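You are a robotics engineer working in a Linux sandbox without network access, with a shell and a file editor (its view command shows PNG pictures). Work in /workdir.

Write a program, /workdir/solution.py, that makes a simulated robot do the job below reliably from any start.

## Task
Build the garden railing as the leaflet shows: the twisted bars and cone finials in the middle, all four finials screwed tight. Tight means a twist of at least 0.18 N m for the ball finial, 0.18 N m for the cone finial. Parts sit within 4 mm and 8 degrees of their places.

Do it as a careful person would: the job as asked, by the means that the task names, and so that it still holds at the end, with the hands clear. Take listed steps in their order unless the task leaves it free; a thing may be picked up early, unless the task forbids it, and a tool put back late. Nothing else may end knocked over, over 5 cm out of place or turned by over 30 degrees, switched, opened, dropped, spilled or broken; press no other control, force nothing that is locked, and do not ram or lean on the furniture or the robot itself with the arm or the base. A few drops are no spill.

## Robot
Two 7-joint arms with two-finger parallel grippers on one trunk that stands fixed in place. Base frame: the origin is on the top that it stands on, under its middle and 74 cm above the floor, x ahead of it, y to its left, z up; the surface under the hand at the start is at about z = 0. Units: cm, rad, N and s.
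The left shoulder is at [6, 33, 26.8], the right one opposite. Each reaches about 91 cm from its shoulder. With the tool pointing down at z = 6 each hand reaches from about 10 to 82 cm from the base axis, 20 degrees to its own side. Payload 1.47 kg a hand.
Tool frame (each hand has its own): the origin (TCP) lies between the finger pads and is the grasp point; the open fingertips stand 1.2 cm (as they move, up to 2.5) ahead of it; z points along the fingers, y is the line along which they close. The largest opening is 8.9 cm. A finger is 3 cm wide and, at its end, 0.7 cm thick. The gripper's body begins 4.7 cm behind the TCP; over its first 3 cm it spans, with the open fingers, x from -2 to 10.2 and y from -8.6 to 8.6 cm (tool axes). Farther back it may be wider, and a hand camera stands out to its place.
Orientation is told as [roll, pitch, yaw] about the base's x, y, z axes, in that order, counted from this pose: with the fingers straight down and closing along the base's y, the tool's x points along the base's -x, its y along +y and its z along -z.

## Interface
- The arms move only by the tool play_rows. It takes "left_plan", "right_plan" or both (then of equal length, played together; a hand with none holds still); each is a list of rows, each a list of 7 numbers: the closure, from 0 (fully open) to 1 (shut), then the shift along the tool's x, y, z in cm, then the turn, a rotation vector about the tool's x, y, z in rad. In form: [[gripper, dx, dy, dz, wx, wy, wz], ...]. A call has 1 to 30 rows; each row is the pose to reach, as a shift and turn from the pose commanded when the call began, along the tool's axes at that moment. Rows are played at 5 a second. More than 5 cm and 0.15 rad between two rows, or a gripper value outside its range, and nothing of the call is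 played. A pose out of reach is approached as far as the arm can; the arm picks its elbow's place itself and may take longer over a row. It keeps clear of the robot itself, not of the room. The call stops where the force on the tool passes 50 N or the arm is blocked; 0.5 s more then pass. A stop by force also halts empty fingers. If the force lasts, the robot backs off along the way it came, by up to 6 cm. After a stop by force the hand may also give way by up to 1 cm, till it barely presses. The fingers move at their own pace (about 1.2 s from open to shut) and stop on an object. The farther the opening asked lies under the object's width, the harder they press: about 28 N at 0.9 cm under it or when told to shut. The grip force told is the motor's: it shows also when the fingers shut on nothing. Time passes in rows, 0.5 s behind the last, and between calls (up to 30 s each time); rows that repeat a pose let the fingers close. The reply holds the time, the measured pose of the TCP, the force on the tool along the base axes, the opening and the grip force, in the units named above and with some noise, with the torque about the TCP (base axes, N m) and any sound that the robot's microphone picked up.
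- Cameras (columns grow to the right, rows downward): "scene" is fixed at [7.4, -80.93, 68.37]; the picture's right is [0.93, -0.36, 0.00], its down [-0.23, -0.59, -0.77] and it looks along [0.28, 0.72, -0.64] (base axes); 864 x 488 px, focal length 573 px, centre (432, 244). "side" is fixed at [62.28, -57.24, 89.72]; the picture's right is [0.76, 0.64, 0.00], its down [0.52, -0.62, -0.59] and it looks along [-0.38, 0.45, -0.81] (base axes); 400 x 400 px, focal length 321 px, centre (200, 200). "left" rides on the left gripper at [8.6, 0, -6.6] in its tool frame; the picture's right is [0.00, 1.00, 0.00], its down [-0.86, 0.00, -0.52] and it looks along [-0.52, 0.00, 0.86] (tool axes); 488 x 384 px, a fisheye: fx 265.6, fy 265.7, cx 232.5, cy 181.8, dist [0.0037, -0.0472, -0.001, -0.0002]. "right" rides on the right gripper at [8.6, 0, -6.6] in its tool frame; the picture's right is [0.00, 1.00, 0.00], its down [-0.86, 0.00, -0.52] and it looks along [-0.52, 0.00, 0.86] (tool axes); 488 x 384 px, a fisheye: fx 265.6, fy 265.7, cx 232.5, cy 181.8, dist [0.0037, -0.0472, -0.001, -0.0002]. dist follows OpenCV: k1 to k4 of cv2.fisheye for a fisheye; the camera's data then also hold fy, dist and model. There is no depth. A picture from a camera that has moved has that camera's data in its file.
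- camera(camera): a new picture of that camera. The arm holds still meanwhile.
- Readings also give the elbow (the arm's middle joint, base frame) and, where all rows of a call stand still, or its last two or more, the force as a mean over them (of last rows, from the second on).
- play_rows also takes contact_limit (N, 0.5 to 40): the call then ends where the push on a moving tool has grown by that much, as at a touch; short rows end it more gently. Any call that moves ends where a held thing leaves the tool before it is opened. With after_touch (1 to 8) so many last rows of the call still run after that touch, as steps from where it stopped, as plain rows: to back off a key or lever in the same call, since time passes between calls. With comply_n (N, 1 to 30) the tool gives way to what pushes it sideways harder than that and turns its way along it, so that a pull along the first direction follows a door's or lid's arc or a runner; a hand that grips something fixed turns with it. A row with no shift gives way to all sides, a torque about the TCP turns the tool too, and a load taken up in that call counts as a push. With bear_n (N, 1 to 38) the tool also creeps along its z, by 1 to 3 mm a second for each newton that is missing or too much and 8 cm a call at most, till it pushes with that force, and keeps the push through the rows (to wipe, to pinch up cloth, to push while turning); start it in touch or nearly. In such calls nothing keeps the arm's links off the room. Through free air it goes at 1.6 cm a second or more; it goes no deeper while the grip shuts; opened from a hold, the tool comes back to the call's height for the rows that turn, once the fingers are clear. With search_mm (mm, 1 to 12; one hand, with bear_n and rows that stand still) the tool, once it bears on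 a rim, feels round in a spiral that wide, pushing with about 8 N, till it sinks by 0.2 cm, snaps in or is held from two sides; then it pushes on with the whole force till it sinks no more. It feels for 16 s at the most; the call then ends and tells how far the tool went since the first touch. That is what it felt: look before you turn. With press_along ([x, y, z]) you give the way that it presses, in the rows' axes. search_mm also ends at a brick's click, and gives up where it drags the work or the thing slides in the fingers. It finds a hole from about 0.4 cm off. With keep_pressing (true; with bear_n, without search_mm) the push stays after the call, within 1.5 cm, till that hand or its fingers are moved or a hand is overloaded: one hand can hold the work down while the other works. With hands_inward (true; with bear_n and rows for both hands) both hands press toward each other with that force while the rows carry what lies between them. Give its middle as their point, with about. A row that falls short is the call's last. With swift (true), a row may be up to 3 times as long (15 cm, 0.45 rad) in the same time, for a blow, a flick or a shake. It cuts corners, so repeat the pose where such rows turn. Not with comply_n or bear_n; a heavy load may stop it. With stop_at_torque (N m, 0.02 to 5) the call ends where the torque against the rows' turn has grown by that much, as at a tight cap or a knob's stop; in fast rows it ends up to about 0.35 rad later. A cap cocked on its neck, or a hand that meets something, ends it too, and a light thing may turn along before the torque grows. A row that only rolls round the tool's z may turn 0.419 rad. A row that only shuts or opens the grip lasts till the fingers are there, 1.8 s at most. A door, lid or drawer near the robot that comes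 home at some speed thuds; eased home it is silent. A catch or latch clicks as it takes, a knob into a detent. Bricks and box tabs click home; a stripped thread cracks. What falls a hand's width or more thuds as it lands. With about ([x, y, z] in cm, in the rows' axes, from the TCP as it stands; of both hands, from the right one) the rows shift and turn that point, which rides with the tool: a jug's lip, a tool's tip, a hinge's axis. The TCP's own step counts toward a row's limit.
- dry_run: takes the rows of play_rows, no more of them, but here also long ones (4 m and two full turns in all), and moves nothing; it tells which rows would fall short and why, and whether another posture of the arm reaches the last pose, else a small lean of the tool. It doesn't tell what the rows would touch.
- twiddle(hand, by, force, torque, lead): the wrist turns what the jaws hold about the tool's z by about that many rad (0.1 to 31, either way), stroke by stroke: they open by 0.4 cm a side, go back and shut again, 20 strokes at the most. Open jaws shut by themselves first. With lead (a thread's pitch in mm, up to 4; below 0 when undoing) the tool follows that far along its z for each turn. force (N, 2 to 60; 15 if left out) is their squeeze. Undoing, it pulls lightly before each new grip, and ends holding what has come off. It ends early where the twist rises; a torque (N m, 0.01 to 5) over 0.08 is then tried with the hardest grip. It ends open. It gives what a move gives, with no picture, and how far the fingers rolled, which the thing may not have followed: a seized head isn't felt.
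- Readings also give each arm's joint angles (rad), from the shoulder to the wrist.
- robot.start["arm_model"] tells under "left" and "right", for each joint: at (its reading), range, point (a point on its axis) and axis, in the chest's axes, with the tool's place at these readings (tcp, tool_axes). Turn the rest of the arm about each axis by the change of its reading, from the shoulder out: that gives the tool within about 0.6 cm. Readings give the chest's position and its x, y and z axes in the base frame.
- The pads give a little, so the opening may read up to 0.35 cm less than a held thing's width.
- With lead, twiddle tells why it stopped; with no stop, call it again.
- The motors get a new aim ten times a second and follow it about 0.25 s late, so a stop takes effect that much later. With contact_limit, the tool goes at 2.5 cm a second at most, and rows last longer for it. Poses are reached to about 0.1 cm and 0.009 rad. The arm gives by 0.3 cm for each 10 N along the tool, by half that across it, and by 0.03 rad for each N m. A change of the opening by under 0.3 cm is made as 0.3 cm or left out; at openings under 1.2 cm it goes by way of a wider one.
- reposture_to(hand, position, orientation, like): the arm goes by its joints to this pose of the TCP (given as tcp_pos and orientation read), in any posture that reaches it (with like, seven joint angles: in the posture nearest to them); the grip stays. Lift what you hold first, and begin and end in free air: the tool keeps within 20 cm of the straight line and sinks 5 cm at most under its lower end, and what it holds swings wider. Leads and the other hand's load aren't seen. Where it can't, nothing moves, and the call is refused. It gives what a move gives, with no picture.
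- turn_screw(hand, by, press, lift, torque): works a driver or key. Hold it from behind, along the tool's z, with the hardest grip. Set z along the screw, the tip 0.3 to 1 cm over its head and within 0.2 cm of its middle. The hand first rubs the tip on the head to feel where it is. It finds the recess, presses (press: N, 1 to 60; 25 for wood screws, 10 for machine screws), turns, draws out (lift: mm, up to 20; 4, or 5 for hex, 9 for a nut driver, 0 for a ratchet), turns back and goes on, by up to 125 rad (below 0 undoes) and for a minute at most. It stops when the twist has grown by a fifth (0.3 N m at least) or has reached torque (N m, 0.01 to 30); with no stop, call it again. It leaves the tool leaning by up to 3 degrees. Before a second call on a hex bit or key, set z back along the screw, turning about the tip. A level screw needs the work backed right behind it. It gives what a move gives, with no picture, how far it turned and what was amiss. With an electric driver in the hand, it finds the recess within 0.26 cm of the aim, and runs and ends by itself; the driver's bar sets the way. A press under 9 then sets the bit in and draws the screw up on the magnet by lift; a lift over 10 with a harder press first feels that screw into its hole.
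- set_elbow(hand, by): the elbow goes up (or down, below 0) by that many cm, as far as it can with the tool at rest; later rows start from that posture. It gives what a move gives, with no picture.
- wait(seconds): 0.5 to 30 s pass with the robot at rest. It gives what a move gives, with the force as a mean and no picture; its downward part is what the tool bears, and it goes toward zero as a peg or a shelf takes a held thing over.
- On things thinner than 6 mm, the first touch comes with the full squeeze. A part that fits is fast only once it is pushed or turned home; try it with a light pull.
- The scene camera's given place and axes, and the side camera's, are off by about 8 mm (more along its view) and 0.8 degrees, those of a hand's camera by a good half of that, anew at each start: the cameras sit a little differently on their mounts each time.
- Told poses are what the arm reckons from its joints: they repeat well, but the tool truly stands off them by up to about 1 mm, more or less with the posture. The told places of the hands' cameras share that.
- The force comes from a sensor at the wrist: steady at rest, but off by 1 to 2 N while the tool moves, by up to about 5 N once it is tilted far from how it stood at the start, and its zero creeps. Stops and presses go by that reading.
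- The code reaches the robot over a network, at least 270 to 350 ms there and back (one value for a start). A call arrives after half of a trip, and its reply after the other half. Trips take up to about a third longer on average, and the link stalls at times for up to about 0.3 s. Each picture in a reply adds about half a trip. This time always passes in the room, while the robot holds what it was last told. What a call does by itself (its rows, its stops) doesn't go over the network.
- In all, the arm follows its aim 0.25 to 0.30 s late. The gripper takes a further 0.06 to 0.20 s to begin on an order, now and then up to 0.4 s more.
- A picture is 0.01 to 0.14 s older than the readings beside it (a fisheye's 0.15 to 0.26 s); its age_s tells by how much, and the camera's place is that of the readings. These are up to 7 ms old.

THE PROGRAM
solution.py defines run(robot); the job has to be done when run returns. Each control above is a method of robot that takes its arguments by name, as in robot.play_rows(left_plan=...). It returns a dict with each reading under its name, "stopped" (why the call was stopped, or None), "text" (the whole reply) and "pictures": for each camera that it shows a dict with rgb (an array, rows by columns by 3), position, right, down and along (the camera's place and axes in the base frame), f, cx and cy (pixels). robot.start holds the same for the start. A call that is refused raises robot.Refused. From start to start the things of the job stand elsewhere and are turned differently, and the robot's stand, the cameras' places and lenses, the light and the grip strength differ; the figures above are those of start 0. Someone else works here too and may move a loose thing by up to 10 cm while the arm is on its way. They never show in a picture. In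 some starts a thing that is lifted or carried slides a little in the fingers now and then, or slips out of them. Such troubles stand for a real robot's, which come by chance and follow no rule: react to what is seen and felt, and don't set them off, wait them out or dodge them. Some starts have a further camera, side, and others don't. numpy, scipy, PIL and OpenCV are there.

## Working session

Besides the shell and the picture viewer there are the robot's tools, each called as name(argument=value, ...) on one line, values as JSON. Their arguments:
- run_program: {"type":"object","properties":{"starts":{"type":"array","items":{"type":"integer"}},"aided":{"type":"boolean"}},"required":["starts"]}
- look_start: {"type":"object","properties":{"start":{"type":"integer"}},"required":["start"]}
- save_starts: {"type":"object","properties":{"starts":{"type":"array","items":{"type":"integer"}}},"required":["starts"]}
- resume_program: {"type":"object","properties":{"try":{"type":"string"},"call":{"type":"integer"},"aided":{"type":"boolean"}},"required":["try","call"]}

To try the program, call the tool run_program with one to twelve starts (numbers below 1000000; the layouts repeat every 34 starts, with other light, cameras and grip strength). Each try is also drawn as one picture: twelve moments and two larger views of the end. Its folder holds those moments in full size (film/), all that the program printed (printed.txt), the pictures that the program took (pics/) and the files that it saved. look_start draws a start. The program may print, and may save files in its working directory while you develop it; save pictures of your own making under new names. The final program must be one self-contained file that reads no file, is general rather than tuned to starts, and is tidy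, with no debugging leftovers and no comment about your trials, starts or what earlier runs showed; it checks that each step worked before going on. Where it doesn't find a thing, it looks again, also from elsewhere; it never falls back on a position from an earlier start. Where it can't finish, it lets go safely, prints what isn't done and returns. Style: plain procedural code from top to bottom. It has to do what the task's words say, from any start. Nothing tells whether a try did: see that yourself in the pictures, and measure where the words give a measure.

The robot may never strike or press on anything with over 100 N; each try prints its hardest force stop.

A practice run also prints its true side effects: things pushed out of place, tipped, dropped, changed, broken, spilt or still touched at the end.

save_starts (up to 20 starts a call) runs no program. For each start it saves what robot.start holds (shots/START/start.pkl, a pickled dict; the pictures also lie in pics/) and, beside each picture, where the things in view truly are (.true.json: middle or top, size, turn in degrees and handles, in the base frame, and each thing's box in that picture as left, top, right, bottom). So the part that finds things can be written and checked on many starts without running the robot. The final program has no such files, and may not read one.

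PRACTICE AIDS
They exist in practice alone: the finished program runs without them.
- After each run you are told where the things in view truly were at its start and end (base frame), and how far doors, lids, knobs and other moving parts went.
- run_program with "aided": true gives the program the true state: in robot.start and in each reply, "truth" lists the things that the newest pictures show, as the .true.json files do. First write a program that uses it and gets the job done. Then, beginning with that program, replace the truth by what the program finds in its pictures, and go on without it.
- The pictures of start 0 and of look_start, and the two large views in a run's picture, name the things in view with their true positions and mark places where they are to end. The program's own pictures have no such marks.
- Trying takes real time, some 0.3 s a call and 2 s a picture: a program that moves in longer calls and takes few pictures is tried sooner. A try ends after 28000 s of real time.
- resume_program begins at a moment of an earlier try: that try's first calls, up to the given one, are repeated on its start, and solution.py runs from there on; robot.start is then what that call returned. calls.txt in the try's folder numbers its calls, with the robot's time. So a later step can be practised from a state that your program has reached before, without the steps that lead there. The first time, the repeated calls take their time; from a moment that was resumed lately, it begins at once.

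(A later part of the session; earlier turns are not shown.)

```bash
cd /workdir; cut -c1-200 runs/025_start418/log.txt | sed -n '137,330p' | grep -v "in place\|identify\|line " | head -150
```

```text
[466 p53] found twisted 0.62 [38.159  1.435  0.75 ] 1.57
[466 p53] PLAN twisted 4.0 right 6.2 0   [38.221  9.435  0.75 ] 1.57
[483 p54] refit twisted [-0.065 -0.271  0.   ] 1.57 0.56 0.62 []
[487 p55] refit twisted [ 0.039  0.145 -0.   ] 1.57 0.48 0.59 []
[487 p55]    TRUE twisted bar [38.2, -0.1, 0.7] [-0.2, 1.6] 180.0 90
[493 p55] grip [38.14, -4.67, 2.73] [0.002, 1.0, -1.578] F [-1.7, -0.7, -0.1] gap 1.19
[495 p55] MOVE [38.06, -4.72, 7.44] [0.0, 0.999, -1.578] F [-1.2, -0.8, -0.3] gap 0.0 stopped in row 6 (right hand): the held thing left the tool; the commanded pose is now the measured one
[495 p55] ASTRAY the twisted bar has left the fingers 
[500 p55] glide [38.042 -7.243 13.063] [38.042 -7.243 32.   ]
[523 p59] parked right True
[538 p63] railing [-0.005  0.035] 0.87
[538 p63] block 0.88
[538 p63] bar twisted -7.5 0.21 0.09
[538 p63] bar plain -2.5 0.89 0.36
[538 p63] bar twisted 2.5 0.25 0.06
[538 p63] bar plain 7.5 0.88 0.35
[538 p63] found twisted 0.71 [38.673  1.239  0.75 ] 1.57
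[556 p65] found twisted 0.66 [38.632  1.231  0.75 ] 1.57
[556 p65] stock lea[61.3 -4.8  0. ] foo[23.5 -2.  -0. ] pla[38.6 28.9  0.8] scr[ 46.8 -26.8   0.1] str[ 36.  -25.8   1.3] knu[ 28.4 -27.9   0. ] knu[ 26.4 -53.5   0. ] knu[ 21.4 -42.4   0. ] knu[  9.5
[556 p65] PLAN twisted 4.0 right 6.1 0   [38.528  9.23   0.75 ] 1.57
[580 p65] parked left True
[588 p66] refit twisted [-0.209 -0.081 -0.   ] 1.57 0.44 0.61 []
[591 p67] refit twisted [-0.035 -0.007  0.   ] 1.57 0.47 0.57 []
[591 p67]    TRUE twisted bar [38.5, -0.2, 0.7] [-0.2, 1.7] -179.0 90
[598 p67] grip [38.5, -4.87, 2.76] [-0.007, 1.0, -1.56] F [-1.9, -0.4, -0.4] gap 1.19
[602 p68] held twisted 5 0.92 [-0.   -0.04  0.   -0.01 -0.    0.  ]
[618 p70] held twisted 5 0.95 [-0.   -0.01  0.   -0.    0.01  0.  ]
[618 p70] railing [ 0.029 -0.039] 0.7
[628 p70] over [ 0.011 -0.046]
[630 p70] MOVE [25.64, 1.1, 18.82] [0.009, -0.58, 3.135] F [-0.8, 0.4, 0.6] gap 1.19
[630 p70] gauge 0.24 [-0.8  0.4  0.6]
[640 p72] held twisted 5 0.93 [ 0.    0.04  0.    0.   -0.02  0.  ]
[640 p72] railing [-0.015 -0.   ] 0.69
[650 p72] over [-0.043 -0.019]
[652 p72] MOVE [25.5, 2.05, 18.71] [0.01, -0.562, 3.138] F [-1.5, 0.3, -1.3] gap 1.19
[655 p72]    TRUE twisted bar [23.5, 2.0, 13.3] [3.8, 22.8] 180.0 0
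[655 p72] in -0.85 [25.52, 2.03, 18.02] [0.007, -0.555, 3.142] F [-1.6, 0.6, -1.5] gap 1.19
[659 p72] MOVE [25.53, 2.04, 15.46] [0.007, -0.555, 3.14] F [-1.1, 0.3, 0.4] gap 1.19
[659 p72] down -0.01 [25.53, 2.04, 15.46] [0.007, -0.555, 3.14] F [-1.1, 0.3, 0.4] gap 1.19
[664 p73] railing [-0.019  0.009] 0.8
[664 p73] check twisted [(np.float64(0.01), 0.72), (np.float64(0.18), 0.54), (np.float64(1.52), 0.36), (np.float64(1.85), 0.42), (np.float64(2.3), 0.27), (np.float64(3.45), 0.16)]
[664 p73]    TRUE twisted bar [23.5, 2.0, 10.7] [1.2, 20.2] 180.0 0
[664 p73] PLAN plain -12.0 right 6.8 0   [43.854 20.402  0.8  ] 0.0
[672 p74] refit plain [-0.135 -0.037  0.   ] 0.0 0.89 0.56 []
[676 p74]    TRUE plain bar [43.7, 20.4, 10.3] [0.8, 19.8] -58.0 0
[681 p74] grip [43.76, 20.42, 15.52] [0.002, -0.002, 2.126] F [-0.5, 0.0, 0.2] gap 1.19
[692 p74] DROP plain
[700 p74] ASTRAY the plain bar has left the fingers 
[704 p74] glide [41.132  3.308 30.669] [41.132  3.308 36.   ]
[723 p78] parked right True
[740 p82] railing [0.01  0.036] 0.88
[740 p82] block 0.89
[740 p82] bar twisted -7.5 0.24 0.1
[740 p82] bar plain -2.5 0.88 0.36
[740 p82] bar twisted 2.5 0.28 0.03
[740 p82] bar plain 7.5 0.29 0.04
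[740 p82] found plain 0.8 [37.138  0.975  0.6  ] 1.57
[758 p84] found plain 0.88 [37.195  0.963  0.6  ] 1.57
[758 p84] stock lea[61.3 -4.8  0. ] foo[23.5 -2.  -0. ] pla[38.6 28.9  0.8] scr[ 46.8 -26.8   0.1] str[ 36.  -25.8   1.3] knu[ 28.4 -27.9   0. ] knu[ 26.4 -53.5   0. ] knu[ 21.4 -42.4   0. ] knu[  9.5
[758 p84] PLAN plain -12.0 left 7.0 0   [38.556 28.928  0.8  ] 0.0
[768 p85] refit plain [-0.001  0.01  -0.   ] 0.0 0.85 0.45 []
[772 p85]    TRUE plain bar [38.4, 28.9, 10.3] [0.8, 19.8] -58.0 0
[778 p85] grip [38.55, 28.95, 15.52] [0.002, -0.003, -1.023] F [0.0, 0.2, -0.4] gap 1.19
[795 p87] held plain 5 0.86 [-0.   -0.01  0.   -0.   -0.    0.  ]
[795 p87] railing [-0.018 -0.06 ] 0.9
[805 p87] over [-0.061  0.013]
[807 p87] MOVE [23.54, -13.12, 19.33] [0.004, 0.002, -0.005] F [0.0, -0.2, -1.9] gap 1.19
[807 p87] gauge 0.01 [ 0.  -0.2 -1.9]
[818 p89] held plain 5 0.86 [-0.    0.01  0.    0.   -0.    0.  ]
[818 p89] railing [ 0.002 -0.008] 0.89
[828 p89] over [ 0.054 -0.069]
[832 p89]    TRUE plain bar [23.5, -14.0, 13.3] [3.8, 22.8] 0.0 0
[832 p89] in -0.79 [23.63, -14.06, 18.54] [0.0, 0.0, 0.003] F [0.2, 0.2, -1.7] gap 1.19
[836 p89] MOVE [23.66, -14.08, 15.94] [0.0, 0.0, 0.003] F [0.3, -0.1, -1.9] gap 1.19
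[836 p89] down 0.01 [23.66, -14.08, 15.94] [0.0, 0.0, 0.003] F [0.3, -0.1, -1.9] gap 1.19
[841 p90] railing [ 0.027 -0.034] 0.92
[841 p90] check plain [(np.float64(0.04), 0.68), (np.float64(0.69), 0.47), (np.float64(1.25), 0.39), (np.float64(1.95), 0.38), (np.float64(2.57), 0.34), (np.float64(3.4), 0.2)]
[841 p90]    TRUE plain bar [23.5, -14.0, 10.7] [1.2, 20.2] 0.0 0
[841 p90] PLAN plain 12.0 left 4.5 0.0 stop rough [44.161  4.897  0.6  ] 1.57
[851 p91] refit plain [-0.025 -0.018 -0.   ] 1.57 0.99 0.78 []
[855 p92] refit plain [ 0.053  0.045 -0.   ] 1.57 0.99 0.67 []
[855 p92]    TRUE plain bar [35.8, 0.2, 0.6] [0.0, 1.2] -150.0 90
[861 p92] grip [37.21, 1.0, 2.65] [-0.003, 0.001, 0.511] F [0.3, -0.2, -0.1] gap 1.19
[875 p92] MOVE [38.05, 1.45, 2.65] [-0.002, 0.0, 1.565] F [0.1, -0.4, -1.0] gap 1.19
[875 p92] landed 0.00 [38.05, 1.45, 2.65] [-0.002, 0.0, 1.565] F [0.1, -0.4, -1.0] gap 1.19
[887 p94] found plain 0.89 [38.096  1.344  0.6  ] 1.57
[887 p94] PLAN plain 12.0 left 6.7 0   [38.128  9.344  0.6  ] 1.57
[894 p95] refit plain [-0.018  0.124 -0.   ] 1.57 0.67 0.63 []
[898 p96] refit plain [ 0.01  -0.138 -0.   ] 1.57 0.65 0.59 []
[898 p96]    TRUE plain bar [38.0, -0.1, 0.6] [0.0, 1.2] -90.0 90
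[904 p96] grip [38.08, -1.56, 2.73] [0.005, 1.002, -1.571] F [-1.4, 0.4, 0.3] gap 1.19
[908 p97] held plain 5 0.91 [-0.02  0.02  0.    0.   -0.   -0.  ]
[921 p99] held plain 5 0.96 [-0.   -0.03  0.   -0.   -0.01  0.  ]
[921 p99] railing [-0.05   0.048] 0.71
[931 p99] over [-0.009 -0.047]
[934 p99] MOVE [25.54, 9.05, 15.58] [0.0, -0.559, 3.14] F [0.3, 0.7, 0.9] gap 1.19
[934 p99] gauge 0.05 [0.3 0.7 0.9]
[945 p101] held plain 5 0.86 [0.01 0.01 0.   0.   0.09 0.  ]
[945 p101] railing [ 0.003 -0.01 ] 0.72
[955 p101] over [-0.042  0.05 ]
[957 p101] MOVE [25.67, 9.9, 15.39] [0.002, -0.646, -3.14] F [0.4, 0.7, 0.9] gap 1.19
[957 p101]    TRUE plain bar [23.4, 9.9, 14.1] [4.6, 23.6] 0.0 5
[957 p101] in -0.00 [25.67, 9.9, 15.39] [0.002, -0.646, -3.14] F [0.4, 0.7, 0.9] gap 1.19
[958 p101] hop [0.1 0. ]
[963 p101] over [-0.012  0.007]
[965 p101] MOVE [25.57, 9.93, 15.39] [0.002, -0.646, -3.14] F [0.1, 0.7, 0.6] gap 1.19
[965 p101]    TRUE plain bar [23.3, 9.9, 14.1] [4.6, 23.7] 0.0 4
[965 p101] in -0.00 [25.57, 9.93, 15.39] [0.002, -0.646, -3.14] F [0.1, 0.7, 0.6] gap 1.19
[966 p101] hop [-0.025 -0.05 ]
[971 p101] over [-0.097  0.028]
[973 p101] MOVE [25.73, 9.97, 15.35] [0.002, -0.644, -3.14] F [0.5, 0.7, 0.5] gap 1.19
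[973 p101]    TRUE plain bar [23.5, 10.0, 14.1] [4.6, 23.6] 0.0 4
[973 p101] in -0.05 [25.73, 9.97, 15.35] [0.002, -0.644, -3.14] F [0.5, 0.7, 0.5] gap 1.19
[974 p101] hop [ 0.025 -0.075]
[979 p101] over [ 0.01  -0.046]
[982 p101] MOVE [25.73, 10.02, 15.36] [0.0, -0.654, 3.134] F [0.2, 0.9, 1.0] gap 1.19
[982 p101]    TRUE plain bar [23.5, 10.1, 14.1] [4.6, 23.6] 0.0 5
[982 p101] in -0.02 [25.73, 10.02, 15.36] [0.0, -0.654, 3.134] F [0.2, 0.9, 1.0] gap 1.19
[983 p101] hop [-0.125  0.075]
[988 p101] over [-0.019  0.033]
[990 p101] MOVE [25.82, 9.86, 15.37] [0.002, -0.642, -3.14] F [0.4, 0.7, 0.8] gap 1.19
[990 p101]    TRUE plain bar [23.6, 9.9, 14.1] [4.6, 23.6] 0.0 4
[990 p101] in -0.03 [25.82, 9.86, 15.37] [0.002, -0.642, -3.14] F [0.4, 0.7, 0.8] gap 1.19
[991 p101] hop [ 0.15 -0.05]
[996 p101] over [0.042 0.018]
[998 p101] MOVE [25.57, 9.95, 15.36] [0.0, -0.651, -3.14] F [0.3, 0.6, 0.7] gap 1.19
[998 p101]    TRUE plain bar [23.3, 10.0, 14.1] [4.6, 23.7] 0.0 5
[998 p101] in -0.02 [25.57, 9.95, 15.36] [0.0, -0.651, -3.14] F [0.3, 0.6, 0.7] gap 1.19
[999 p101] hop [-0.15 -0.05]
[1004 p101] over [0.045 0.038]
[1006 p101] MOVE [25.72, 9.96, 15.37] [-0.001, -0.641, -3.14] F [0.3, 0.8, 0.8] gap 1.19
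[1006 p101]    TRUE plain bar [23.5, 10.0, 14.1] [4.6, 23.6] 0.0 4
[1006 p101] in -0.04 [25.72, 9.96, 15.37] [-0.001, -0.641, -3.14] F [0.3, 0.8, 0.8] gap 1.19
[1008 p101] hop [-0.075  0.1  ]
[1012 p101] over [-0.004 -0.002]
[1015 p101] MOVE [25.75, 9.84, 15.36] [0.0, -0.648, -3.14] F [0.2, 0.7, 0.8] gap 1.19
[1015 p101]    TRUE plain bar [23.5, 9.8, 14.1] [4.6, 23.6] 0.0 5
[1015 p101] in -0.03 [25.75, 9.84, 15.36] [0.0, -0.648, -3.14] F [0.2, 0.7, 0.8] gap 1.19
[1016 p101] hop [0.1 0.1]
[1021 p101] over [0.011 0.041]
[1023 p101] MOVE [25.62, 9.88, 15.39] [0.01, -0.648, 3.136] F [0.4, 0.6, 0.7] gap 1.19
[1023 p101]    TRUE plain bar [23.4, 9.9, 14.1] [4.6, 23.7] 0.0 5
[1023 p101] in 0.00 [25.62, 9.88, 15.39] [0.01, -0.648, 3.136] F [0.4, 0.6, 0.7] gap 1.19
[1035 p103] held plain 5 0.76 [ 0.01  0.02  0.   -0.   -0.09  0.  ]
[1035 p103] railing [ 0.014 -0.009] 0.71
[1045 p103] over [ 0.043 -0.021]
[1047 p103] MOVE [25.56, 9.04, 15.58] [-0.002, -0.562, -3.14] F [0.1, 0.6, 0.8] gap 1.19
[1047 p103] gauge 0.0 [0.1 0.6 0.8]
[1059 p105] held plain 5 0.86 [-0.    0.02  0.   -0.    0.05  0.  ]
[1059 p105] railing [0.003 0.001] 0.7
```

```bash
cd /workdir; grep -n "^def " dev/p5_steps.py; sed -n '/^def measure_hold/,/^def seat_taken/p' dev/p5_steps.py | head -5
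```

```text
27:def entry_z(kind):
31:def hover_z(kind):
35:def off_table(tool, width):
41:def grip_on(point, axes, width, bite):
46:def holds(kind, frame):
74:def rough_holds(thing):
105:def approach(tool):
110:def sightings(kind, held, above):
125:def seatings(kind, held, x):
139:def settings(held, places):
156:def plan_carry(thing, places, deliveries, rough=False):
178:def roomy(ranked):
182:def free_places(thing, rest):
200:def good_places(thing, rest, deliveries):
213:def tipped(kind, angle):
219:def plan_stopover(thing, to_seat, to_beat):
247:def on_railing(thing):
254:def plan_step(kind, x):
271:def drags(thing):
297:def recognise(thing, view):
316:def withdraw(hand, by):
321:def take(thing, plan):
361:def check_hold():
366:def carry(hold, options):
375:def release(hold, by=2.6):
380:def land(hold, tool):
396:def find_again(thing):
404:def set_down(hold):
415:def drag(thing):
437:def put_aside(hold):
456:def give_back():
477:def held_pose(hold):
481:def held_height(hold):
485:def lower(hold, height, step=0.08, limit=2.5):
493:def lift(hold, height):
498:def shift_to(hold, spot, height, step=0.1):
506:def with_held(view, kind, held):
515:def measure_held(hold, views):
559:def measure_seat(hold, views, x):
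582:def slant(hold):
589:def sight(hold, x, spin):
602:def come_over(hold, seat, entry):
619:def inward(seat):
624:def gauge(hold, seat):
638:def press(hold, rolls=(0, 0, 0), **how):
647:def entered(hold, entry):
651:def try_in(hold, seat, entry):
662:def held_by_pin(hold):
666:def turn_in(hold, seat, entry):
677:def hop_in(hold, seat, entry):
699:def sits_right(hold):
709:def enter(hold, seat, entry):
720:def push_home(hold):
732:def run_down(hand, kind, axis):
746:def leave_seat(hand, width):
752:def straddle(thing, x, tips, offset, yaws, stroke):
777:def tighten(thing, x):
802:def fasten(thing, x):
817:def inspect(kind, x):
834:def seat_fits(view, kind, model, x):
846:def bring_in(hold, x, option):
867:def put(hold, x):
886:def confirm(thing, x, home):
914:def build_in(kind, x):
949:def get_bearings():
959:def run(robot):
```

```bash
cd /workdir; cut -c1-200 runs/025_start418/log.txt | sed -n '330,460p' | grep -v "in place\|identify\|line \|MOVE\|over \|hop" | head -90
```

```text
[1079 p105]    TRUE plain bar [23.4, 10.0, 14.1] [4.6, 23.7] 0.0 3
[1079 p105] in -0.03 [25.63, 10.02, 15.43] [0.009, -0.617, 3.136] F [0.0, 0.6, 0.9] gap 1.19
[1088 p105]    TRUE plain bar [23.4, 10.0, 14.1] [4.6, 23.6] 0.0 3
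[1088 p105] in -0.00 [25.65, 10.04, 15.46] [-0.002, -0.616, -3.142] F [0.3, 0.7, 0.9] gap 1.19
[1096 p105]    TRUE plain bar [23.7, 10.0, 14.1] [4.6, 23.6] 0.0 3
[1096 p105] in -0.04 [25.86, 10.01, 15.42] [-0.002, -0.616, -3.142] F [0.1, 0.8, 1.0] gap 1.19
[1104 p105]    TRUE plain bar [23.3, 10.1, 14.1] [4.6, 23.7] 0.0 3
[1104 p105] in -0.01 [25.52, 10.09, 15.45] [0.009, -0.616, -3.138] F [0.3, 0.8, 0.6] gap 1.19
[1112 p105]    TRUE plain bar [23.3, 9.9, 14.1] [4.6, 23.7] 0.0 3
[1112 p105] in -0.04 [25.47, 9.87, 15.43] [-0.002, -0.614, -3.142] F [-0.1, 0.8, 0.9] gap 1.19
[1121 p105]    TRUE plain bar [23.7, 10.1, 14.1] [4.6, 23.6] 0.0 3
[1121 p105] in -0.04 [25.89, 10.06, 15.42] [0.0, -0.618, 3.141] F [0.1, 0.5, 0.5] gap 1.19
[1129 p105]    TRUE plain bar [23.2, 10.0, 14.1] [4.6, 23.7] 0.0 3
[1129 p105] in -0.03 [25.43, 10.0, 15.43] [0.009, -0.618, 3.136] F [0.4, 0.7, 0.8] gap 1.19
[1138 p105]    TRUE plain bar [23.4, 9.8, 14.1] [4.6, 23.7] 0.0 3
[1138 p105] in 0.02 [25.63, 9.8, 15.48] [0.0, -0.616, -3.142] F [0.2, 0.4, 0.6] gap 1.19
[1149 p107] held plain 5 0.77 [ 0.02 -0.    0.   -0.   -0.06  0.  ]
[1149 p107] railing [-0.004  0.01 ] 0.72
[1161 p107] gauge -0.0 [-0.2  0.6  0.9]
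[1173 p109] held plain 5 0.84 [0.01 0.01 0.   0.   0.11 0.  ]
[1173 p109] railing [-0.013  0.006] 0.71
[1185 p109]    TRUE plain bar [23.4, 10.0, 14.1] [4.6, 23.7] 0.0 5
[1185 p109] in -0.03 [25.63, 9.98, 15.34] [0.002, -0.658, 3.14] F [0.6, 0.7, 0.6] gap 1.19
[1193 p109]    TRUE plain bar [23.3, 10.1, 14.1] [4.6, 23.7] 0.0 6
[1193 p109] in -0.00 [25.54, 10.1, 15.35] [0.002, -0.667, 3.14] F [0.1, 0.6, 0.7] gap 1.19
[1201 p109]    TRUE plain bar [23.5, 10.2, 14.1] [4.6, 23.6] 0.0 6
[1201 p109] in -0.00 [25.76, 10.16, 15.35] [0.012, -0.666, 3.133] F [0.4, 0.7, 0.4] gap 1.19
[1209 p109]    TRUE plain bar [23.6, 9.9, 14.1] [4.6, 23.6] 0.0 5
[1209 p109] in -0.05 [25.83, 9.91, 15.31] [0.002, -0.665, 3.14] F [0.2, 0.7, 0.6] gap 1.19
[1218 p109]    TRUE plain bar [23.4, 9.9, 14.1] [4.6, 23.7] 0.0 5
[1218 p109] in 0.01 [25.69, 9.84, 15.37] [0.002, -0.663, 3.14] F [0.1, 0.7, -1.3] gap 1.19
[1226 p109]    TRUE plain bar [23.4, 10.1, 14.1] [4.6, 23.6] 0.0 6
[1226 p109] in -0.00 [25.71, 10.1, 15.34] [0.002, -0.67, 3.14] F [0.4, 0.6, 0.6] gap 1.19
[1234 p109]    TRUE plain bar [23.3, 9.9, 14.1] [4.6, 23.7] 0.0 6
[1234 p109] in -0.02 [25.56, 9.9, 15.32] [0.0, -0.67, 3.14] F [0.2, 0.6, 0.3] gap 1.19
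[1243 p109]    TRUE plain bar [23.7, 10.0, 14.1] [4.6, 23.6] 0.0 5
[1243 p109] in -0.03 [25.94, 10.0, 15.33] [0.012, -0.661, -3.142] F [0.1, 1.1, 0.6] gap 1.19
[1251 p109]    TRUE plain bar [23.6, 10.0, 14.1] [4.6, 23.6] 0.0 6
[1251 p109] in -0.03 [25.82, 10.03, 15.32] [0.0, -0.668, 3.14] F [-0.1, 0.6, 0.5] gap 1.19
[1263 p111] held plain 5 0.91 [ 0.02  0.    0.   -0.   -0.08  0.  ]
[1263 p111] railing [ 0.011 -0.001] 0.72
[1274 p111] gauge 0.18 [-0.1  0.6  0.5]
[1286 p113] held plain 5 0.87 [ 0.    0.01  0.   -0.   -0.01  0.  ]
[1286 p113] railing [-0.014 -0.015] 0.72
[1299 p113]    TRUE plain bar [23.5, 10.0, 13.3] [3.8, 22.9] 0.0 0
[1299 p113] in -0.79 [25.63, 10.0, 14.95] [0.008, -0.572, 3.136] F [-0.3, 0.9, -1.8] gap 1.19
[1303 p113] down -0.04 [25.64, 10.02, 12.3] [0.007, -0.572, 3.136] F [-0.1, 0.5, 0.9] gap 1.19
[1308 p114] railing [-0.013 -0.025] 0.92
[1308 p114] check plain [(np.float64(-0.01), 0.85), (np.float64(0.69), 0.55), (np.float64(1.43), 0.35), (np.float64(2.29), 0.35), (np.float64(2.92), 0.28), (np.float64(3.47), 0.22)]
[1308 p114]    TRUE plain bar [23.5, 10.0, 10.7] [1.2, 20.2] 0.0 0
[1308 p114] PLAN straight 0.0 left 6.9 0   [ 36.047 -25.843   1.263] 0.0
[1311 p114] parked left True
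```

```bash
cd /workdir; sed -n 1,135p dev/p5_steps.py; sed -n 474,735p dev/p5_steps.py
```

```text
# ---------------------------------------------------------------- planning a carry

STEPS = [("twisted", -4.0), ("twisted", 4.0), ("plain", -12.0), ("plain", 12.0), ("straight", 0.0),
         *[("knuckle", x) for x in SOCKET_X], ("scrolled", 0.0),
         ("cone", -4.0), ("cone", 4.0), ("ball", -12.0), ("ball", 12.0)]
NAMES = {"twisted": "twisted bar", "plain": "plain bar", "straight": "straight rail", "scrolled": "scrolled rail",
         "knuckle": "knuckle", "cone": "cone finial", "ball": "ball finial"}
PIN_TOP, THREAD_START = SOCKET_FLOOR + BAR_LENGTH, 20.0
SEAT_Z = {"twisted": 1.2, "plain": 1.2, "straight": 14.7, "knuckle": 15.5, "scrolled": 18.5, "cone": 19.3, "ball": 19.3}
GRIPS = {  # height of the gripped point on the upright part, its width there, and how far the fingertips go past it
    "twisted": (12.85, 1.2, 0.63), "plain": (12.85, 1.2, 0.63), "straight": (0.4, 2.4, 1.0),
    "scrolled": (0.4, 2.4, 1.0), "knuckle": (1.5, 2.7, 1.2), "ball": (2.55, 2.7, 0.65), "cone": (2.2, 2.58, 1.2)}
SYMMETRY = {"twisted": 4, "plain": 4, "straight": 2, "scrolled": 2, "knuckle": 12, "ball": 12, "cone": 12}
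TWIST = 0.28  # N m to which the finials are screwed
TURNING_TIPS = {"cone": 21.0, "ball": 21.9}  # height of the fingertips while they spin a finial, clear of the scroll
TIGHTENING_TIPS = {"cone": 20.9, "ball": 21.42}  # and while they tighten it, on either side of the scroll
SLANTS = [  # grips on a lying round part: (tilt along it, side of the camera, roll round it, cost)
    *[(tilt, side, 0, 0) for tilt, side in ((0.4, -1), (0.56, -1), (0.5, 1), (0.95, 1), (1.05, 1), (1.15, 1))],
    *[(0.55, side, roll, 1 + 4 * abs(roll)) for side in (1, -1) for roll in (0.35, -0.35, 0.55, -0.55)]]
ROUGH_LEANS = [  # pitch and roll of the tool in grips that only serve to move a part
    (0, 0), (0.5, 0), (-0.5, 0), (0, 0.3), (0, -0.3), (0, 0.6), (0, -0.6), (0.9, 0),
    *product((0.5, -0.5), (0.35, -0.35))]


def entry_z(kind):
    return SOCKET_TOP if kind in BARS else PIN_TOP


def hover_z(kind):
    return entry_z(kind) + 1.3 + SLIP * (kind in BARS) + 1.5 * (kind in RAILS) + 1.2 * (kind in FINIALS)


def off_table(tool, width):
    """The tool pose, raised till the fingertips are clear of the table at this opening."""
    tips = apply(tool, level(rectangle(1.5, width / 2 + 0.7), tip_ahead(width)))
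    return raised(tool, max(0.13 - tips[:, 2].min(), 0))


def grip_on(point, axes, width, bite):
    """The tool pose that has the point between the pads."""
    return off_table(pose(point, axes) @ pose((0.6 * axes[2, 0], 0, bite - tip_ahead(width))), width)


def holds(kind, frame):
    """Ways to hold a part so that it can be seated or stood up: tool poses, and the part's pose in each of them."""
    height, width, bite = GRIPS[kind]
    ways = []
    if kind in RAILS and lean(frame) > 0.2:
        return []
    if not lying(frame):
        for tilt in (0, 0.2, -0.2) if kind in RAILS else (0, 0.3, -0.3, 0.6, -0.6):
            turned = [frame @ flat_pose(0, 0, 0, spin) for spin in spins(SYMMETRY[kind])]
            tools = [grip_on(apply(own, (0, 0, height)), own[:3, :3] @ turn((0, tilt, 0)) @ DOWNWARD, width, bite)
                     for own in turned]
            helds = [inverse(tool) @ own for tool, own in zip(tools, turned)]
            ways.append({"helds": helds, "tools": tools, "cost": 4 * abs(tilt)})
    else:
        slants = SLANTS
        if kind in BARS:
            height, slants = 13.1 if kind == "twisted" else 10, [(1.0, 1, 0, 0), (0.85, 1, 0, 0.5), (0.7, 1, 0, 2)]
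        for tilt, side, roll, cost in slants:
            for end in [frame, frame @ pose((0, 0, KNUCKLE_HIGH), DOWNWARD)][:1 + (kind == "knuckle")]:
                level_axes = tool_pose((0, 0, 0), heading(end[:3, 2]), tilt)[:3, :3] * (side, side, 1)
                tool = grip_on(apply(end, (0, 0, height)), turn(roll * end[:3, 2]) @ level_axes, width, 1.1)
                own = inverse(tool) @ end
                held = own @ flat_pose(0, 0, 0, heading(own[1, :2]) - np.pi / 2)
                ways.append({"helds": [held], "tools": [tool], "cost": cost})
    return [dict(way, kind=kind, height=height, width=width, open=width + play_room, cost=way["cost"] + extra)
            for play_room, extra in ((2.6, 0), (1.3, 3)) for way in ways]


def rough_holds(thing):
    """Ways to hold a part anyhow, only to bring it to a better place; the easiest that have room round the gripper."""
    kind, frame = thing["kind"], thing["pose"]
    axis, ways = frame[:3, 0 if kind in RAILS else 2], []
    boxes, bases = fixtures([thing, *of_kind("rest")]), column("left") + column("right")
    if kind in PROFILES:
        piece = apply(frame, SHAPES[kind]["points"]) - middle_of(kind, frame)
        starts = [(0, aside, yaw, 0, lying(frame) * (abs(np.sin(yaw)) + 2 * abs(np.sin(2 * yaw))) + abs(aside))
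                  for yaw in spins(12) for aside in (0, 0.8, -0.8)]
    else:
        section = level(rectangle(1.2, 0.4), 0)[:, [2, 0, 1]] if kind in RAILS else level(rectangle(0.65, 0.65), 0)
        piece = section @ frame[:3, :3].T
        starts = [(offset, 0, yaw, -np.arcsin(axis[2]) * np.cos(yaw), abs(offset) / 2)
                  for yaw in spins(2) for offset in (0, 2, -2, 4.5, -4.5, 7, -7)[:5 if kind in BARS else 7]]
    for start, (pitch, roll), bite, play_room in product(starts, ROUGH_LEANS, (1.0, 0.5), (2.6, 1.1)):
        offset, aside, yaw, slope, cost = start
        axes = tool_pose((0, 0, 0), heading(axis) + yaw, slope + pitch, roll)[:3, :3]
        across = piece @ axes[:, 1]
        centring = (across.max() + across.min()) / 2
        point = middle_of(kind, frame) + offset * axis + aside * axes[:, 0] + centring * axes[:, 1]
        tool, width = grip_on(point, axes, np.ptp(across), bite), np.ptp(across)
        spheres = hand_spheres(width + play_room)
        room, own = [(box_distance(each, apply(tool, spheres[:, :3])) - spheres[:, 3]).min() for each in (boxes, bases)]
        room = min(room, eased(own, S["leeway"]))
        cost += (2 * abs(pitch) + 4 * abs(roll) + 2 * (pitch > 0.6) + (bite < 1) + 1.5 * (play_room < 2)
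                 - 2 * min(room - 1, 0))
        ways += [{"helds": [inverse(tool) @ frame], "tools": [tool], "cost": cost, "kind": kind, "width": width,
                  "open": width + play_room, "rough": True}] * bool(room > 0)
    return sorted(ways, key=lambda way: way["cost"])[:250 if S["leeway"] else 60]


def approach(tool):
    """Tool poses from which a thing is looked at and then taken."""
    return [raised(tool @ pose((0, 0, -5)), 3), tool @ pose((0, 0, -3)), tool]


def sightings(kind, held, above):
    """Tool poses that show the seat under this pose on either side of the held part, and a bar's end against wood."""
    tool = above @ inverse(held)
    across, eye = tool[:3, 1], tool @ LENS
    back = np.cross(across, UP) * np.sign(np.cross(across, UP) @ tool[:3, 0])
    gaze = np.arctan2(-eye[:3, 2] @ back, -eye[2, 2])
    away = max((eye[2, 3] - entry_z(kind)) * np.tan(gaze - 0.4) - (eye - tool)[:3, 3] @ back, -2.5)
    beyond = above[:3, 3] + np.linspace(0, above[2, 3] / (eye - above)[2, 3], 20)[:, None] * (above - eye)[:3, 3]
    for more in (0, -1, 1, -2, 2, -3, 3, -4, 4, -5, 5, -6, 6, 0):
        shifts = [max(away + more, -5.5) * back + side * 3.0 * across for side in (1, -1)]
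        if kind not in BARS or any(box_distance(boxes_of(S["foot"]), beyond + shift).min() > 1.5 for shift in shifts):
            break
    return [shifted(tool, shift) for shift in shifts]


def seatings(kind, held, x):
    """Tool paths that show the seat from both sides, and then bring the held part into it."""
    if kind in FINIALS and held[2, 2] > -0.99:
        return []
    options = []
    for spin in spins(SYMMETRY[kind]):
        seat = foot() @ flat_pose(x, 0, THREAD_START if kind in FINIALS else SEAT_Z[kind], spin)
        seated, above = seat @ inverse(held), raised(seat, hover_z(kind) - seat[2, 3])
        strokes = [seated @ flat_pose(0, 0, 0, angle) for angle in (0.9, -0.9) if kind in FINIALS]
        options.append({"path": [*sightings(kind, held, above), above @ inverse(held), *strokes, seated], "spin": spin,
                        "cost": 0.5 * abs(np.cos(spin)) * (kind not in RAILS)})

# ---------------------------------------------------------------- putting a part in its place

def held_pose(hold):
    return tool_now(hold["hand"]) @ hold["held"]


def held_height(hold):
    return held_pose(hold)[2, 3]


def lower(hold, height, step=0.08, limit=2.5):
    """Lowers the held part till its foot is at this height. Returns whether it touched something before."""
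    hand = hold["hand"]
    touched = slide(hand, raised(S["aim"][hand], height - held_height(hold)), step=step, contact_limit=limit)
    check_hold()
    return bool(touched)


def lift(hold, height):
    slide(hold["hand"], raised(S["aim"][hold["hand"]], height - held_height(hold)), step=1.0)
    check_hold()


def shift_to(hold, spot, height, step=0.1):
    """Shifts the held part till its foot is over the spot at this height. Returns whether it touched on the way."""
    miss = np.r_[spot, height] - held_pose(hold)[:3, 3]
    touched = slide(hold["hand"], shifted(S["aim"][hold["hand"]], miss), step=step, contact_limit=3)
    check_hold()
    return bool(touched)


def with_held(view, kind, held):
    """The view without the things on the table, except where a held rail hides them: its holes have to show."""
    clear = without(view, drawn(besides()))
    if kind in RAILS:
        rail = silhouette(view, apply(view["tool"] @ held, SHAPES[kind]["points"]), SHAPES[kind])
        clear["free"] |= view["free"] & cv2.erode(rail, np.ones((9, 9), np.uint8))
    return clear


def measure_held(hold, views):
    """Fits the part's pose in the fingers anew: how it has swung, and how it has slid unless that has been felt."""
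    kind, gauged, base = hold["kind"], hold.get("gauged", False), hold["held"]
    views = [with_held(view, kind, base) for view in views]
    if kind in PROFILES:
        base = hold["gripped"] @ pose(UP * gauged * (inverse(hold["gripped"]) @ base)[2, 3])
    about, back = base @ pose((0, 0, hold["height"])), pose((0, 0, -hold["height"]))
    model = SHAPES["bar end" if kind in BARS else kind]

    def best(swings, across, depth, pitch, slides=(0,), shifts=(0,)):
        fits = []
        for shift, slid, swung in product(shifts, slides, swings):
            start = nudged(about, (shift, 0, -slid, 0, swung, 0))
            spread = (across, max(across, 0.1), depth, 0.01, pitch, 0.01 if kind in RAILS else 1e-4)
            x, quality = fit(lambda x: [(view, model, view["tool"] @ nudged(start, x) @ back) for view in views],
                             spread, swell=model["swell"])
            merit = quality - 0.03 * abs(shift) - 0.01 * slid - min(0.3 * abs(swung), 0.09)
            fits.append((merit, x + (shift, 0, -slid, 0, swung, 0), nudged(start, x) @ back))
        debug("held", kind, len(fits), *[np.round(v, 2) for v in max(fits, key=lambda entry: entry[0])[:2]])
        return max(fits, key=lambda entry: entry[0])

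    if kind in RAILS:
        quality, x, held = best((0, 0.15, -0.15), 0.3, 0.3, 0.05, shifts=(0, 0.5, -0.5, 1, -1))
        if abs(x[2]) < 0.4 or gauged:
            held = held @ pose((0, 0, -x[2]))
    elif kind in PROFILES:
        quality, x, held = best((0, 0.3, -0.3)[:1 + 2 * (kind in FINIALS)], 0.01, 0.3, 0.05)
        if abs(x[2]) < 0.25 or gauged:
            swung = abs(x[4]) > 0.1
            quality, x, held = best([x[4] * swung], 0.03, 1e-4, 0.05 if swung else 0.003)
    elif held_by_pin(hold) and not gauged:
        quality, x, held = best([0], 0.1, 1.0, 0.003, slides=(0, 1.5, 3, 4.5))
    else:
        quality, x, held = best((0, 0.05, -0.05, 0.12, -0.12), 0.1, 1e-4, 0.05)
        if quality < 0.65:
            quality, x, held = best(np.arange(-1.19, 0.6, 0.07), 0.1, 1e-4, 0.05)
    if quality > 0.25:
        hold["held"] = held
    if kind in FINIALS:
        if apart(hold["held"], hold["gripped"])[1] > 0.14:
            raise Astray(f"the {NAMES[kind]} has swung in the fingers")
        hold["held"] = pose(hold["held"][:3, 3], hold["gripped"][:3, :3])


def measure_seat(hold, views, x):
    """Fits the railing anew, and returns the frame of the foot as it is best taken for this seat."""
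    kind = hold["kind"]
    views = [without(view, [(SHAPES[kind], view["tool"] @ hold["held"])]) for view in views]
    if not find_railing(views):
        raise Astray("the railing is not where it was")
    if kind in BARS:
        return fit_pose([without(view, drawn(besides(S["foot"]))) for view in views], SHAPES["foot"], foot(),
                        (0.2, 0.2, 0, 0, 0, 0.02), (3, 2, 2))[0]
    if kind in FINIALS:
        top = joined([(SHAPES[thing["kind"]], thing["seat"]) for thing in built() if thing["kind"] not in BARS])
        found, quality = fit_pose(views, top, foot(), (0.15, 0.15, 0, 0, 0, 0.01), (3, 2, 2))
        debug("top", (inverse(foot()) @ found)[:2, 3], round(quality, 2))
        return found
    shifts = []
    for place in (-4, 4) if kind in RAILS else (x,):
        pin = foot() @ pose((place, 0, SOCKET_FLOOR))
        found, quality = fit_pose(views, SHAPES["pin"], pin, (0.15, 0.15, 0, 0, 0, 0), (4, 3, 2, 2))
        debug("pin", (inverse(pin) @ found)[:2, 3], round(quality, 2))
        shifts += [found[:3, 3] - pin[:3, 3]] * (quality > 0.4)
    return shifted(foot(), np.mean(shifts, 0)) if shifts else foot()


def slant(hold):
    """A level vector from a held bar's end toward the camera, which grows as a leaning hand flattens the view."""
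    eye = (tool_now(hold["hand"]) @ LENS - held_pose(hold))[:3, 3]
    far = norm(eye[:2])
    return eye * (1, 1, 0) / far * np.clip(far / eye[2] - 0.45, 0, 1.2) * (hold["kind"] in BARS)


def sight(hold, x, spin):
    """Looks at the held part and its seat from two sides. Returns the seat; a flat view shows that a little near."""
    hand, kind, views = hold["hand"], hold["kind"], []
    for spot in sightings(kind, hold["held"], foot() @ flat_pose(x, 0, hover_z(kind), spin)):
        if slide(hand, spot, contact_limit=6):
            lift(hold, held_height(hold) + 2)
        pause()
        views.append(look(hand))
    check_hold()
    measure_held(hold, views)
    return shifted(measure_seat(hold, views, x) @ flat_pose(x, 0, SEAT_Z[kind], spin), -0.22 * slant(hold))


def come_over(hold, seat, entry):
    """Brings the held part's foot down to just over the rim of a seat. Returns whether it touched something before.

    A ball finial comes down a little farther in, and only then moves over: the scroll leaves its foot no spare room.
    """
    hand, steps = hold["hand"], [(seat, 0.9, 0.2), (seat, 0.3, 0.1)]
    if hold["kind"] == "ball":
        inside = shifted(seat, 0.3 * inward(seat))
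        steps = [(inside, 1.3, 0.3), (inside, 0.2, 0.1), (seat, 0.2, 0.06)]
    slide(hand, raised(steps[0][0], max(held_height(hold), entry + 1.3) - seat[2, 3]) @ inverse(hold["held"]))
    for frame, height, step in steps:
        if shift_to(hold, frame[:2, 3], entry + height, step):
            return True
    debug("over", (inverse(seat) @ held_pose(hold))[:2, 3])
    return False


def inward(seat):
    """The direction along the railing from a seat toward the middle."""
    return foot()[:3, 0] * np.sign(foot()[:3, 0] @ (foot() - seat)[:3, 3])


def gauge(hold, seat):
    """Touches the seat's rim with the part, a little off its middle, to learn how low the part is in the fingers."""
    hand, entry = hold["hand"], entry_z(hold["kind"])
    across = S["aim"][hand][:3, 1]
    aside = across * np.copysign(0.9 if hold["kind"] in BARS else 0.6, across @ (foot() - seat)[:3, 3])
    if come_over(hold, shifted(seat, aside), entry):
        lift(hold, held_height(hold) + 0.5)
    if lower(hold, min(held_height(hold) - 1.0, entry - 0.6), 0.06, 2):
        slid = held_height(hold) - entry
        debug("gauge", round(slid, 2), reading(hand, "contact_force"))
        hold.update(held=shifted(hold["held"], -slid * tool_now(hand)[2, :3]), gauged=True)
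    lift(hold, hover_z(hold["kind"]))


def press(hold, rolls=(0, 0, 0), **how):
    """Bears down on the held part while it is turned about its axis by these angles."""
    hand, part = hold["hand"], S["aim"][hold["hand"]] @ hold["held"]
    play(hand, [part @ flat_pose(0, 0, 0, roll) @ inverse(hold["held"]) for roll in rolls],
         bear_n=5, press_along=[float(v) for v in -S["aim"][hand][2, :3]], **how)
    say(f"press {held_height(hold):.2f}", hand)
    check_hold()


def entered(hold, entry):
    return held_height(hold) < entry - (0.11 if hold["kind"] in FINIALS else 0.45)


def try_in(hold, seat, entry):
    """Lowers the held part from over its seat till it touches. Returns whether it got as low as the rim."""
    if not come_over(hold, seat, entry):
        lower(hold, entry - 0.8, 0.06 if hold["kind"] in FINIALS else 0.08)
    if hold["kind"] in BARS and entry - 0.45 < held_height(hold) < entry - 0.1:
        lower(hold, entry - 0.8, limit=5)
    tr(hold["kind"], seat[:3, 3])
    say(f"in {held_height(hold) - entry:.2f}", hold["hand"])
    return held_height(hold) < entry + 0.2


def held_by_pin(hold):
    return hold["kind"] in BARS and gap_now(hold["hand"]) < 1.0


def turn_in(hold, seat, entry):
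    """Tries a bar that may have turned in the fingers at one angle after another, till it goes in."""
    for angle in (0.11, -0.11, 0.22, -0.22, 0.33, -0.33):
        if entered(hold, entry):
            return
        lift(hold, entry + 1.3)
        debug("turn", angle)
        if not try_in(hold, seat @ flat_pose(0, 0, 0, angle), entry):
            return


def hop_in(hold, seat, entry):
    """Sets the part lightly on one spot after another, the likeliest first, till it goes in.

    A flat view leaves more doubt along the line of sight. Misses before the last sighting still count a little.
    """
    spots, along = np.stack(np.meshgrid(*[np.linspace(-0.4, 0.4, 33)] * 2), -1), 1.7 * slant(hold) @ seat[:3, :2]
    square = (spots ** 2).sum(2) - (spots @ along) ** 2 / (1 + along @ along)
    chance = sum(weight * np.exp(-0.5 * square / spread ** 2) for weight, spread in ((1, 0.07), (0.06, 0.16)))
    left = hold["unmissed"] = np.sqrt(hold.get("unmissed", np.ones_like(chance)))
    turns = np.array([1, -1, 0, 1, -1, 0, 1, -1]) * 0.007 * (hold["kind"] in RAILS)
    for angle in turns[:8 if hold["kind"] in BARS else 5]:
        if entered(hold, entry):
            return
        left[abs(spots - (inverse(seat) @ held_pose(hold))[:2, 3]).max(2) < 0.06] *= 0.4 if angle else 0.1
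        aim = spots[np.unravel_index(cv2.blur(chance * left, (5, 5)).argmax(), chance.shape)]
        left[abs(spots - aim).max(2) < 0.06] *= 0.6
        lift(hold, entry + 1.3)
        debug("hop", aim)
        if not try_in(hold, seat @ flat_pose(*aim, 0, angle), entry):
            return


def sits_right(hold):
    """Whether a part that went lower than the rim did so by going in, rather than by swinging in the fingers."""
    if hold["kind"] in RAILS:
        seen = dict(hold, gauged=True)
        pause()
        measure_held(seen, [look(hold["hand"])])
        return apart(seen["held"], hold["held"])[1] < 0.04
    return hold["kind"] not in FINIALS or held_height(hold) > THREAD_START - 0.25


def enter(hold, seat, entry):
    """Lowers the held part over the rim of its seat, feeling for the way in if need be. Returns whether it went in."""
    if try_in(hold, seat, entry):
        if hold["kind"] in PROFILES and not entered(hold, entry):
            press(hold, search_mm=3)
        if held_by_pin(hold):
            turn_in(hold, seat, entry)
        hop_in(hold, seat, entry)
    return entered(hold, entry) and sits_right(hold)


def push_home(hold):
    """Lowers a part that has entered its seat as far as it goes. Returns whether it has come to rest on something."""
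    kind = hold["kind"]
    wiggle = {"rolls": np.array([1, 0, -1, 0, 1, 0, -1, 0]) * (0.01 if kind in RAILS else 0.1)}
    for help_it in (wiggle if kind in RAILS else {"search_mm": 2}, wiggle, None):
        touched = lower(hold, SEAT_Z[kind] - 0.7, 0.2, 5)
        say(f"down {held_height(hold) - SEAT_Z[kind]:.2f}", hold["hand"])
        if not touched or held_height(hold) < SEAT_Z[kind] + 0.4 or not help_it:
            return touched
        press(hold, **help_it)


def run_down(hand, kind, axis):
    """Spins a finial that sits on its pin till it begins to resist."""
    yaw, height = heading(-tool_now(hand)[:2, 0]), TURNING_TIPS[kind] + tip_ahead(GRIPS[kind][1])
    label("screw")
```

```bash
cd /workdir; sed -n 735,1000p dev/p5_steps.py
```

```text
    label("screw")
    for _ in range(9):
        reply = keep(S["robot"].twiddle(hand=hand, by=6.2, force=15, lead=0.1))
        S["aim"][hand], S["closure"][hand], S["hold"] = tool_now(hand), 1 - gap_now(hand) / OPEN, None
        say("twiddle", hand)
        if reply["stopped"]:
            return
        slide(hand, tool_pose((*axis, height + 0.3), yaw), step=0.2, contact_limit=6)
        slide(hand, raised(S["aim"][hand], height - tool_now(hand)[2, 3]), step=0.1, contact_limit=6)


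def leave_seat(hand, width):
    set_gap(hand, width + 1.6)
    S["hold"] = None
    slide(hand, raised(S["aim"][hand], max(PIN_TOP + 9.5 - S["aim"][hand][2, 3], 0)))


def straddle(thing, x, tips, offset, yaws, stroke):
    """Brings a hand's open fingers down round a finial on its pin, shifted by offset toward the middle of the railing.

    Returns the hand and the tool poses at the two ends of a stroke, or None.
    """
    width, seat, options = GRIPS[thing["kind"]][1], foot() @ pose((x, 0, 0)), []
    for yaw in yaws:
        place = seat[:3, 3] + offset * inward(seat) + (tips + tip_ahead(width)) * UP
        tool = tool_pose(place, heading(foot()[:3, 0]) + yaw)
        ends = [seat @ flat_pose(0, 0, 0, angle) @ inverse(seat) @ tool for angle in (stroke, -stroke)]
        options.append({"path": [raised(tool, 7), tool, *ends], "cost": 0})
    for hand in (S["busy"], other(S["busy"])):
        ranked = choose(hand, options, width + 1.6, skip=[thing], alone=True)
        if roomy(ranked):
            employ(hand)
            set_gap(hand, width + 1.6)
            option = go(ranked)
            if option and not slide(hand, option["path"][1], step=0.4, contact_limit=5):
                short = option["path"][1][2, 3] - tool_now(hand)[2, 3]
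                slide(hand, raised(S["aim"][hand], short), step=0.1, contact_limit=5)
                return hand, option["path"][2:]
            leave_seat(hand, width)
    return None


def tighten(thing, x):
    """Turns a finial in short, slow strokes with the hardest grip.

    Returns whether it has resisted the full twist twice, or None if the fingers find no finial there.
    """
    kind, width, stops = thing["kind"], GRIPS[thing["kind"]][1], 0
    hand, ends = straddle(thing, x, TIGHTENING_TIPS[kind], 0.6, spins(2), 0.3) or (None, None)
    if hand is None:
        return False
    label("tighten")
    for _ in range(8):
        slide(hand, ends[0], contact_limit=6)
        if set_gap(hand, 0) < 1.0:
            leave_seat(hand, width)
            return None
        stopped = play(hand, [between(*ends, share) for share in np.arange(1, 31) / 30], stop_at_torque=TWIST)
        say(f"stroke {apart(ends[0], tool_now(hand))[1]:.2f}", hand)
        set_gap(hand, width + 1.0)
        stops += "torque grew" in (stopped or "")
        if stops == 2:
            break
    leave_seat(hand, width)
    return stops == 2


def fasten(thing, x):
    """Makes a finial tight, spinning it farther on as long as it is not down. Returns the same as tighten."""
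    kind = thing["kind"]
    for _ in range(3):
        tight = thing["pose"][2, 3] < SEAT_Z[kind] + 0.35 and tighten(thing, x)
        if tight or tight is None:
            return tight
        hand, _ = straddle(thing, x, TURNING_TIPS[kind], 0, spins(4), 0.9) or (None, None)
        if hand:
            run_down(hand, kind, apply(foot(), (x, 0, 0))[:2])
            leave_seat(hand, GRIPS[kind][1])
        thing["pose"] = foot() @ pose((x, 0, SEAT_Z[kind]))
    return False


def inspect(kind, x):
    """Looks at a seat from the side. Returns the pose of the part that is there, or None."""
    model, best = SHAPES[kind], (None, 0.36)
    if kind in BARS:
        model = dict(model, points=np.maximum(model["points"], (-1, -1, 9)))
    label("check " + kind)
    yaws = sorted(heading(foot()[:3, 1]) + np.array([0, 0.5, -0.5, np.pi, np.pi + 0.5, np.pi - 0.5]),
                  key=lambda yaw: abs(wrap(yaw - heading(-S["aim"][S["busy"]][:2, 0]))))
    for first in (0, 3):
        for view in view_at(apply(foot(), (x, 0, 18)), (22, 27, 33), np.roll(yaws, first), (-0.3, 0)):
            best = max([best, *seat_fits(view, kind, model, x)], key=lambda entry: entry[1])
        tr(kind, apply(foot(), (x, 0, SEAT_Z[kind])))
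        if best[0] is not None:
            break
    return best[0]


def seat_fits(view, kind, model, x):
    """Poses and merits of a part that is in its seat, or stuck above it."""
    fit_railing([without(view, [(SHAPES[kind], foot() @ pose((x, 0, SEAT_Z[kind])))])], foot())
    fits = []
    for rise in (0, 0.7, 1.4, 2.1, 2.8, 3.5):
        frame, quality = fit_pose([view], model, foot() @ pose((x, 0, SEAT_Z[kind] + rise)),
                                  (0.05, 0.05, 0.3, 0, 0.02 * (kind in RAILS), 0), (4, 3, 2, 2))
        fits.append((frame, quality - 0.1 * (rise > 0)))
    debug("check", kind, [(round(frame[2, 3] - SEAT_Z[kind], 2), round(quality, 2)) for frame, quality in fits])
    return fits


def bring_in(hold, x, option):
    """Measures the held part and its seat, and brings the one into the other."""
    kind = hold["kind"]
    for attempt in range(5):
        railing, held = foot(), hold["held"]
        seat = sight(hold, x, option["spin"])
        if apart(railing, foot())[0] > 1.5 or apart(held, hold["held"])[1] > 0.2:
            option = carry(hold, seatings(kind, hold["held"], x))
            continue
        if not hold.get("gauged") and (attempt or kind in BARS + FINIALS):
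            gauge(hold, seat)
            seat = sight(hold, x, option["spin"])
        seat = seat @ flat_pose(0, 0, 0, (0, 0, 0.1, -0.1, 0)[attempt] * (kind == "twisted"))
        if enter(hold, seat, entry_z(kind)) and (kind in FINIALS or push_home(hold)):
            return
        hold["gauged"] = False
        lift(hold, hover_z(kind))
    blame(option)
    raise Astray(f"the {NAMES[kind]} does not go in")


def put(hold, x):
    """Carries the held part into its seat and lets go. Returns whether it was felt to be home."""
    hand, kind = hold["hand"], hold["kind"]
    label("put " + kind)
    option = carry(hold, seatings(kind, hold["held"], x))
    try:
        bring_in(hold, x, option)
        home = abs(held_height(hold) - SEAT_Z[kind]) < 0.45
        if kind in FINIALS:
            run_down(hand, kind, held_pose(hold)[:2, 3])
    except Astray:
        if gap_now(hand) > EMPTY:
            raise
        home = False
    leave_seat(hand, hold["width"])
    hold["thing"]["pose"] = foot() @ pose((x, 0, SEAT_Z[kind]))
    return home


def confirm(thing, x, home):
    """Checks a part that was put in its seat, and counts it as built if it is right. Returns whether it is."""
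    kind, found = thing["kind"], inspect(thing["kind"], x)
    if kind in FINIALS:
        thing["pose"] = thing["pose"] if found is None else found
        home = tighten(thing, x) if found is None else fasten(thing, x)
        found = None if home is None else inspect(kind, x)
    if found is None:
        print(f"The {NAMES[kind]} does not show in its seat; looking for it on the table.")
        forget(thing)
        survey(kind)
        forget(*[each for each in loose(kind) if home and apart(each["pose"], thing["pose"])[0] < 1.5])
        if not (home and missing(kind)):
            return False
        found = thing["pose"]
        S["things"].append(thing)
    thing["pose"] = found
    thing.pop("stowed", None)
    if abs(found[2, 3] - SEAT_Z[kind]) < (0.6 if home else 0.3) and (home or kind not in FINIALS):
        thing["seat"] = flat_pose(x, 0, SEAT_Z[kind], 0)
        move_foot(foot())
    elif kind in FINIALS:
        raise Stuck(f"the {NAMES[kind]} does not get tight")
    return "seat" in thing


# ---------------------------------------------------------------- the job

def build_in(kind, x):
    """Does one step of the leaflet, looking the table over again whenever something has gone astray."""
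    stale, S["failed"], S["tried"] = False, [], []
    for _ in range(30):
        thing = None
        try:
            if stale or not loose(kind):
                survey(kind)
                stale = False
            if not loose(kind):
                raise Stuck(f"no loose {NAMES[kind]} is found")
            for S["leeway"] in (0.0, 1.0):
                thing, plan = plan_step(kind, x)
                if plan:
                    break
            if plan is None:
                debug("PLAN drag", kind, thing["pose"][:3, 3], round(lean(thing["pose"]), 2))
                drag(thing)
                continue
            debug("PLAN", kind, x, plan["hand"], round(plan["score"], 1), round(plan["cost"], 1), "stop" * ("places" in plan), "rough" * ("rough" in plan), thing["pose"][:3, 3], round(lean(thing["pose"]), 2))
            hold, S["leeway"] = take(thing, plan), 0.0
            if hold and "places" in hold:
                set_down(hold)
            elif hold and confirm(thing, x, put(hold, x)):
                return
        except (Astray, ValueError, S["robot"].Refused) as trouble:
            print(f"{trouble}; looking again")
            debug("ASTRAY", trouble, "" if isinstance(trouble, Astray) else __import__("traceback").format_exc())
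            dev_count()
            give_back()
            forget(thing)
            stale, S["leeway"] = True, 0.0
    raise Stuck(f"the {NAMES[kind]} cannot be fitted")


def get_bearings():
    for _ in range(3):
        try:
            return first_survey()
        except (Astray, ValueError, S["robot"].Refused) as trouble:
            print(f"{trouble}; looking again")
            debug("ASTRAY", trouble, __import__("traceback").format_exc())
    raise Stuck("the foot rail is not found")


def run(robot):
    robot = Spy(robot)
    S.clear()
    S.update(robot=robot, reply=robot.start, arm={}, things=[], room=[], failed=[], tried=[], doubts=[], hold=None,
             leeway=0.0, busy="left", dice=np.random.default_rng(0), mount={hand: np.zeros(6) for hand in HANDS},
             parked=dict.fromkeys(HANDS, False), closure=dict.fromkeys(HANDS, 0.0))
    S["aim"] = {hand: tool_now(hand) for hand in HANDS}
    load_arms(robot.start)
    todo = list(STEPS)
    try:
        get_bearings()
        while todo:
            build_in(*todo[0])
            del todo[0]
        print("The railing is built and all four finials are tight.")
    except Stuck as trouble:
        give_back()
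        print(f"Stopped: {trouble}. Not done: {', '.join(NAMES[kind] for kind, _ in todo)}.")
    finally:
        dev_save()
    for hand in (S["busy"], other(S["busy"])):
        park(hand)
```

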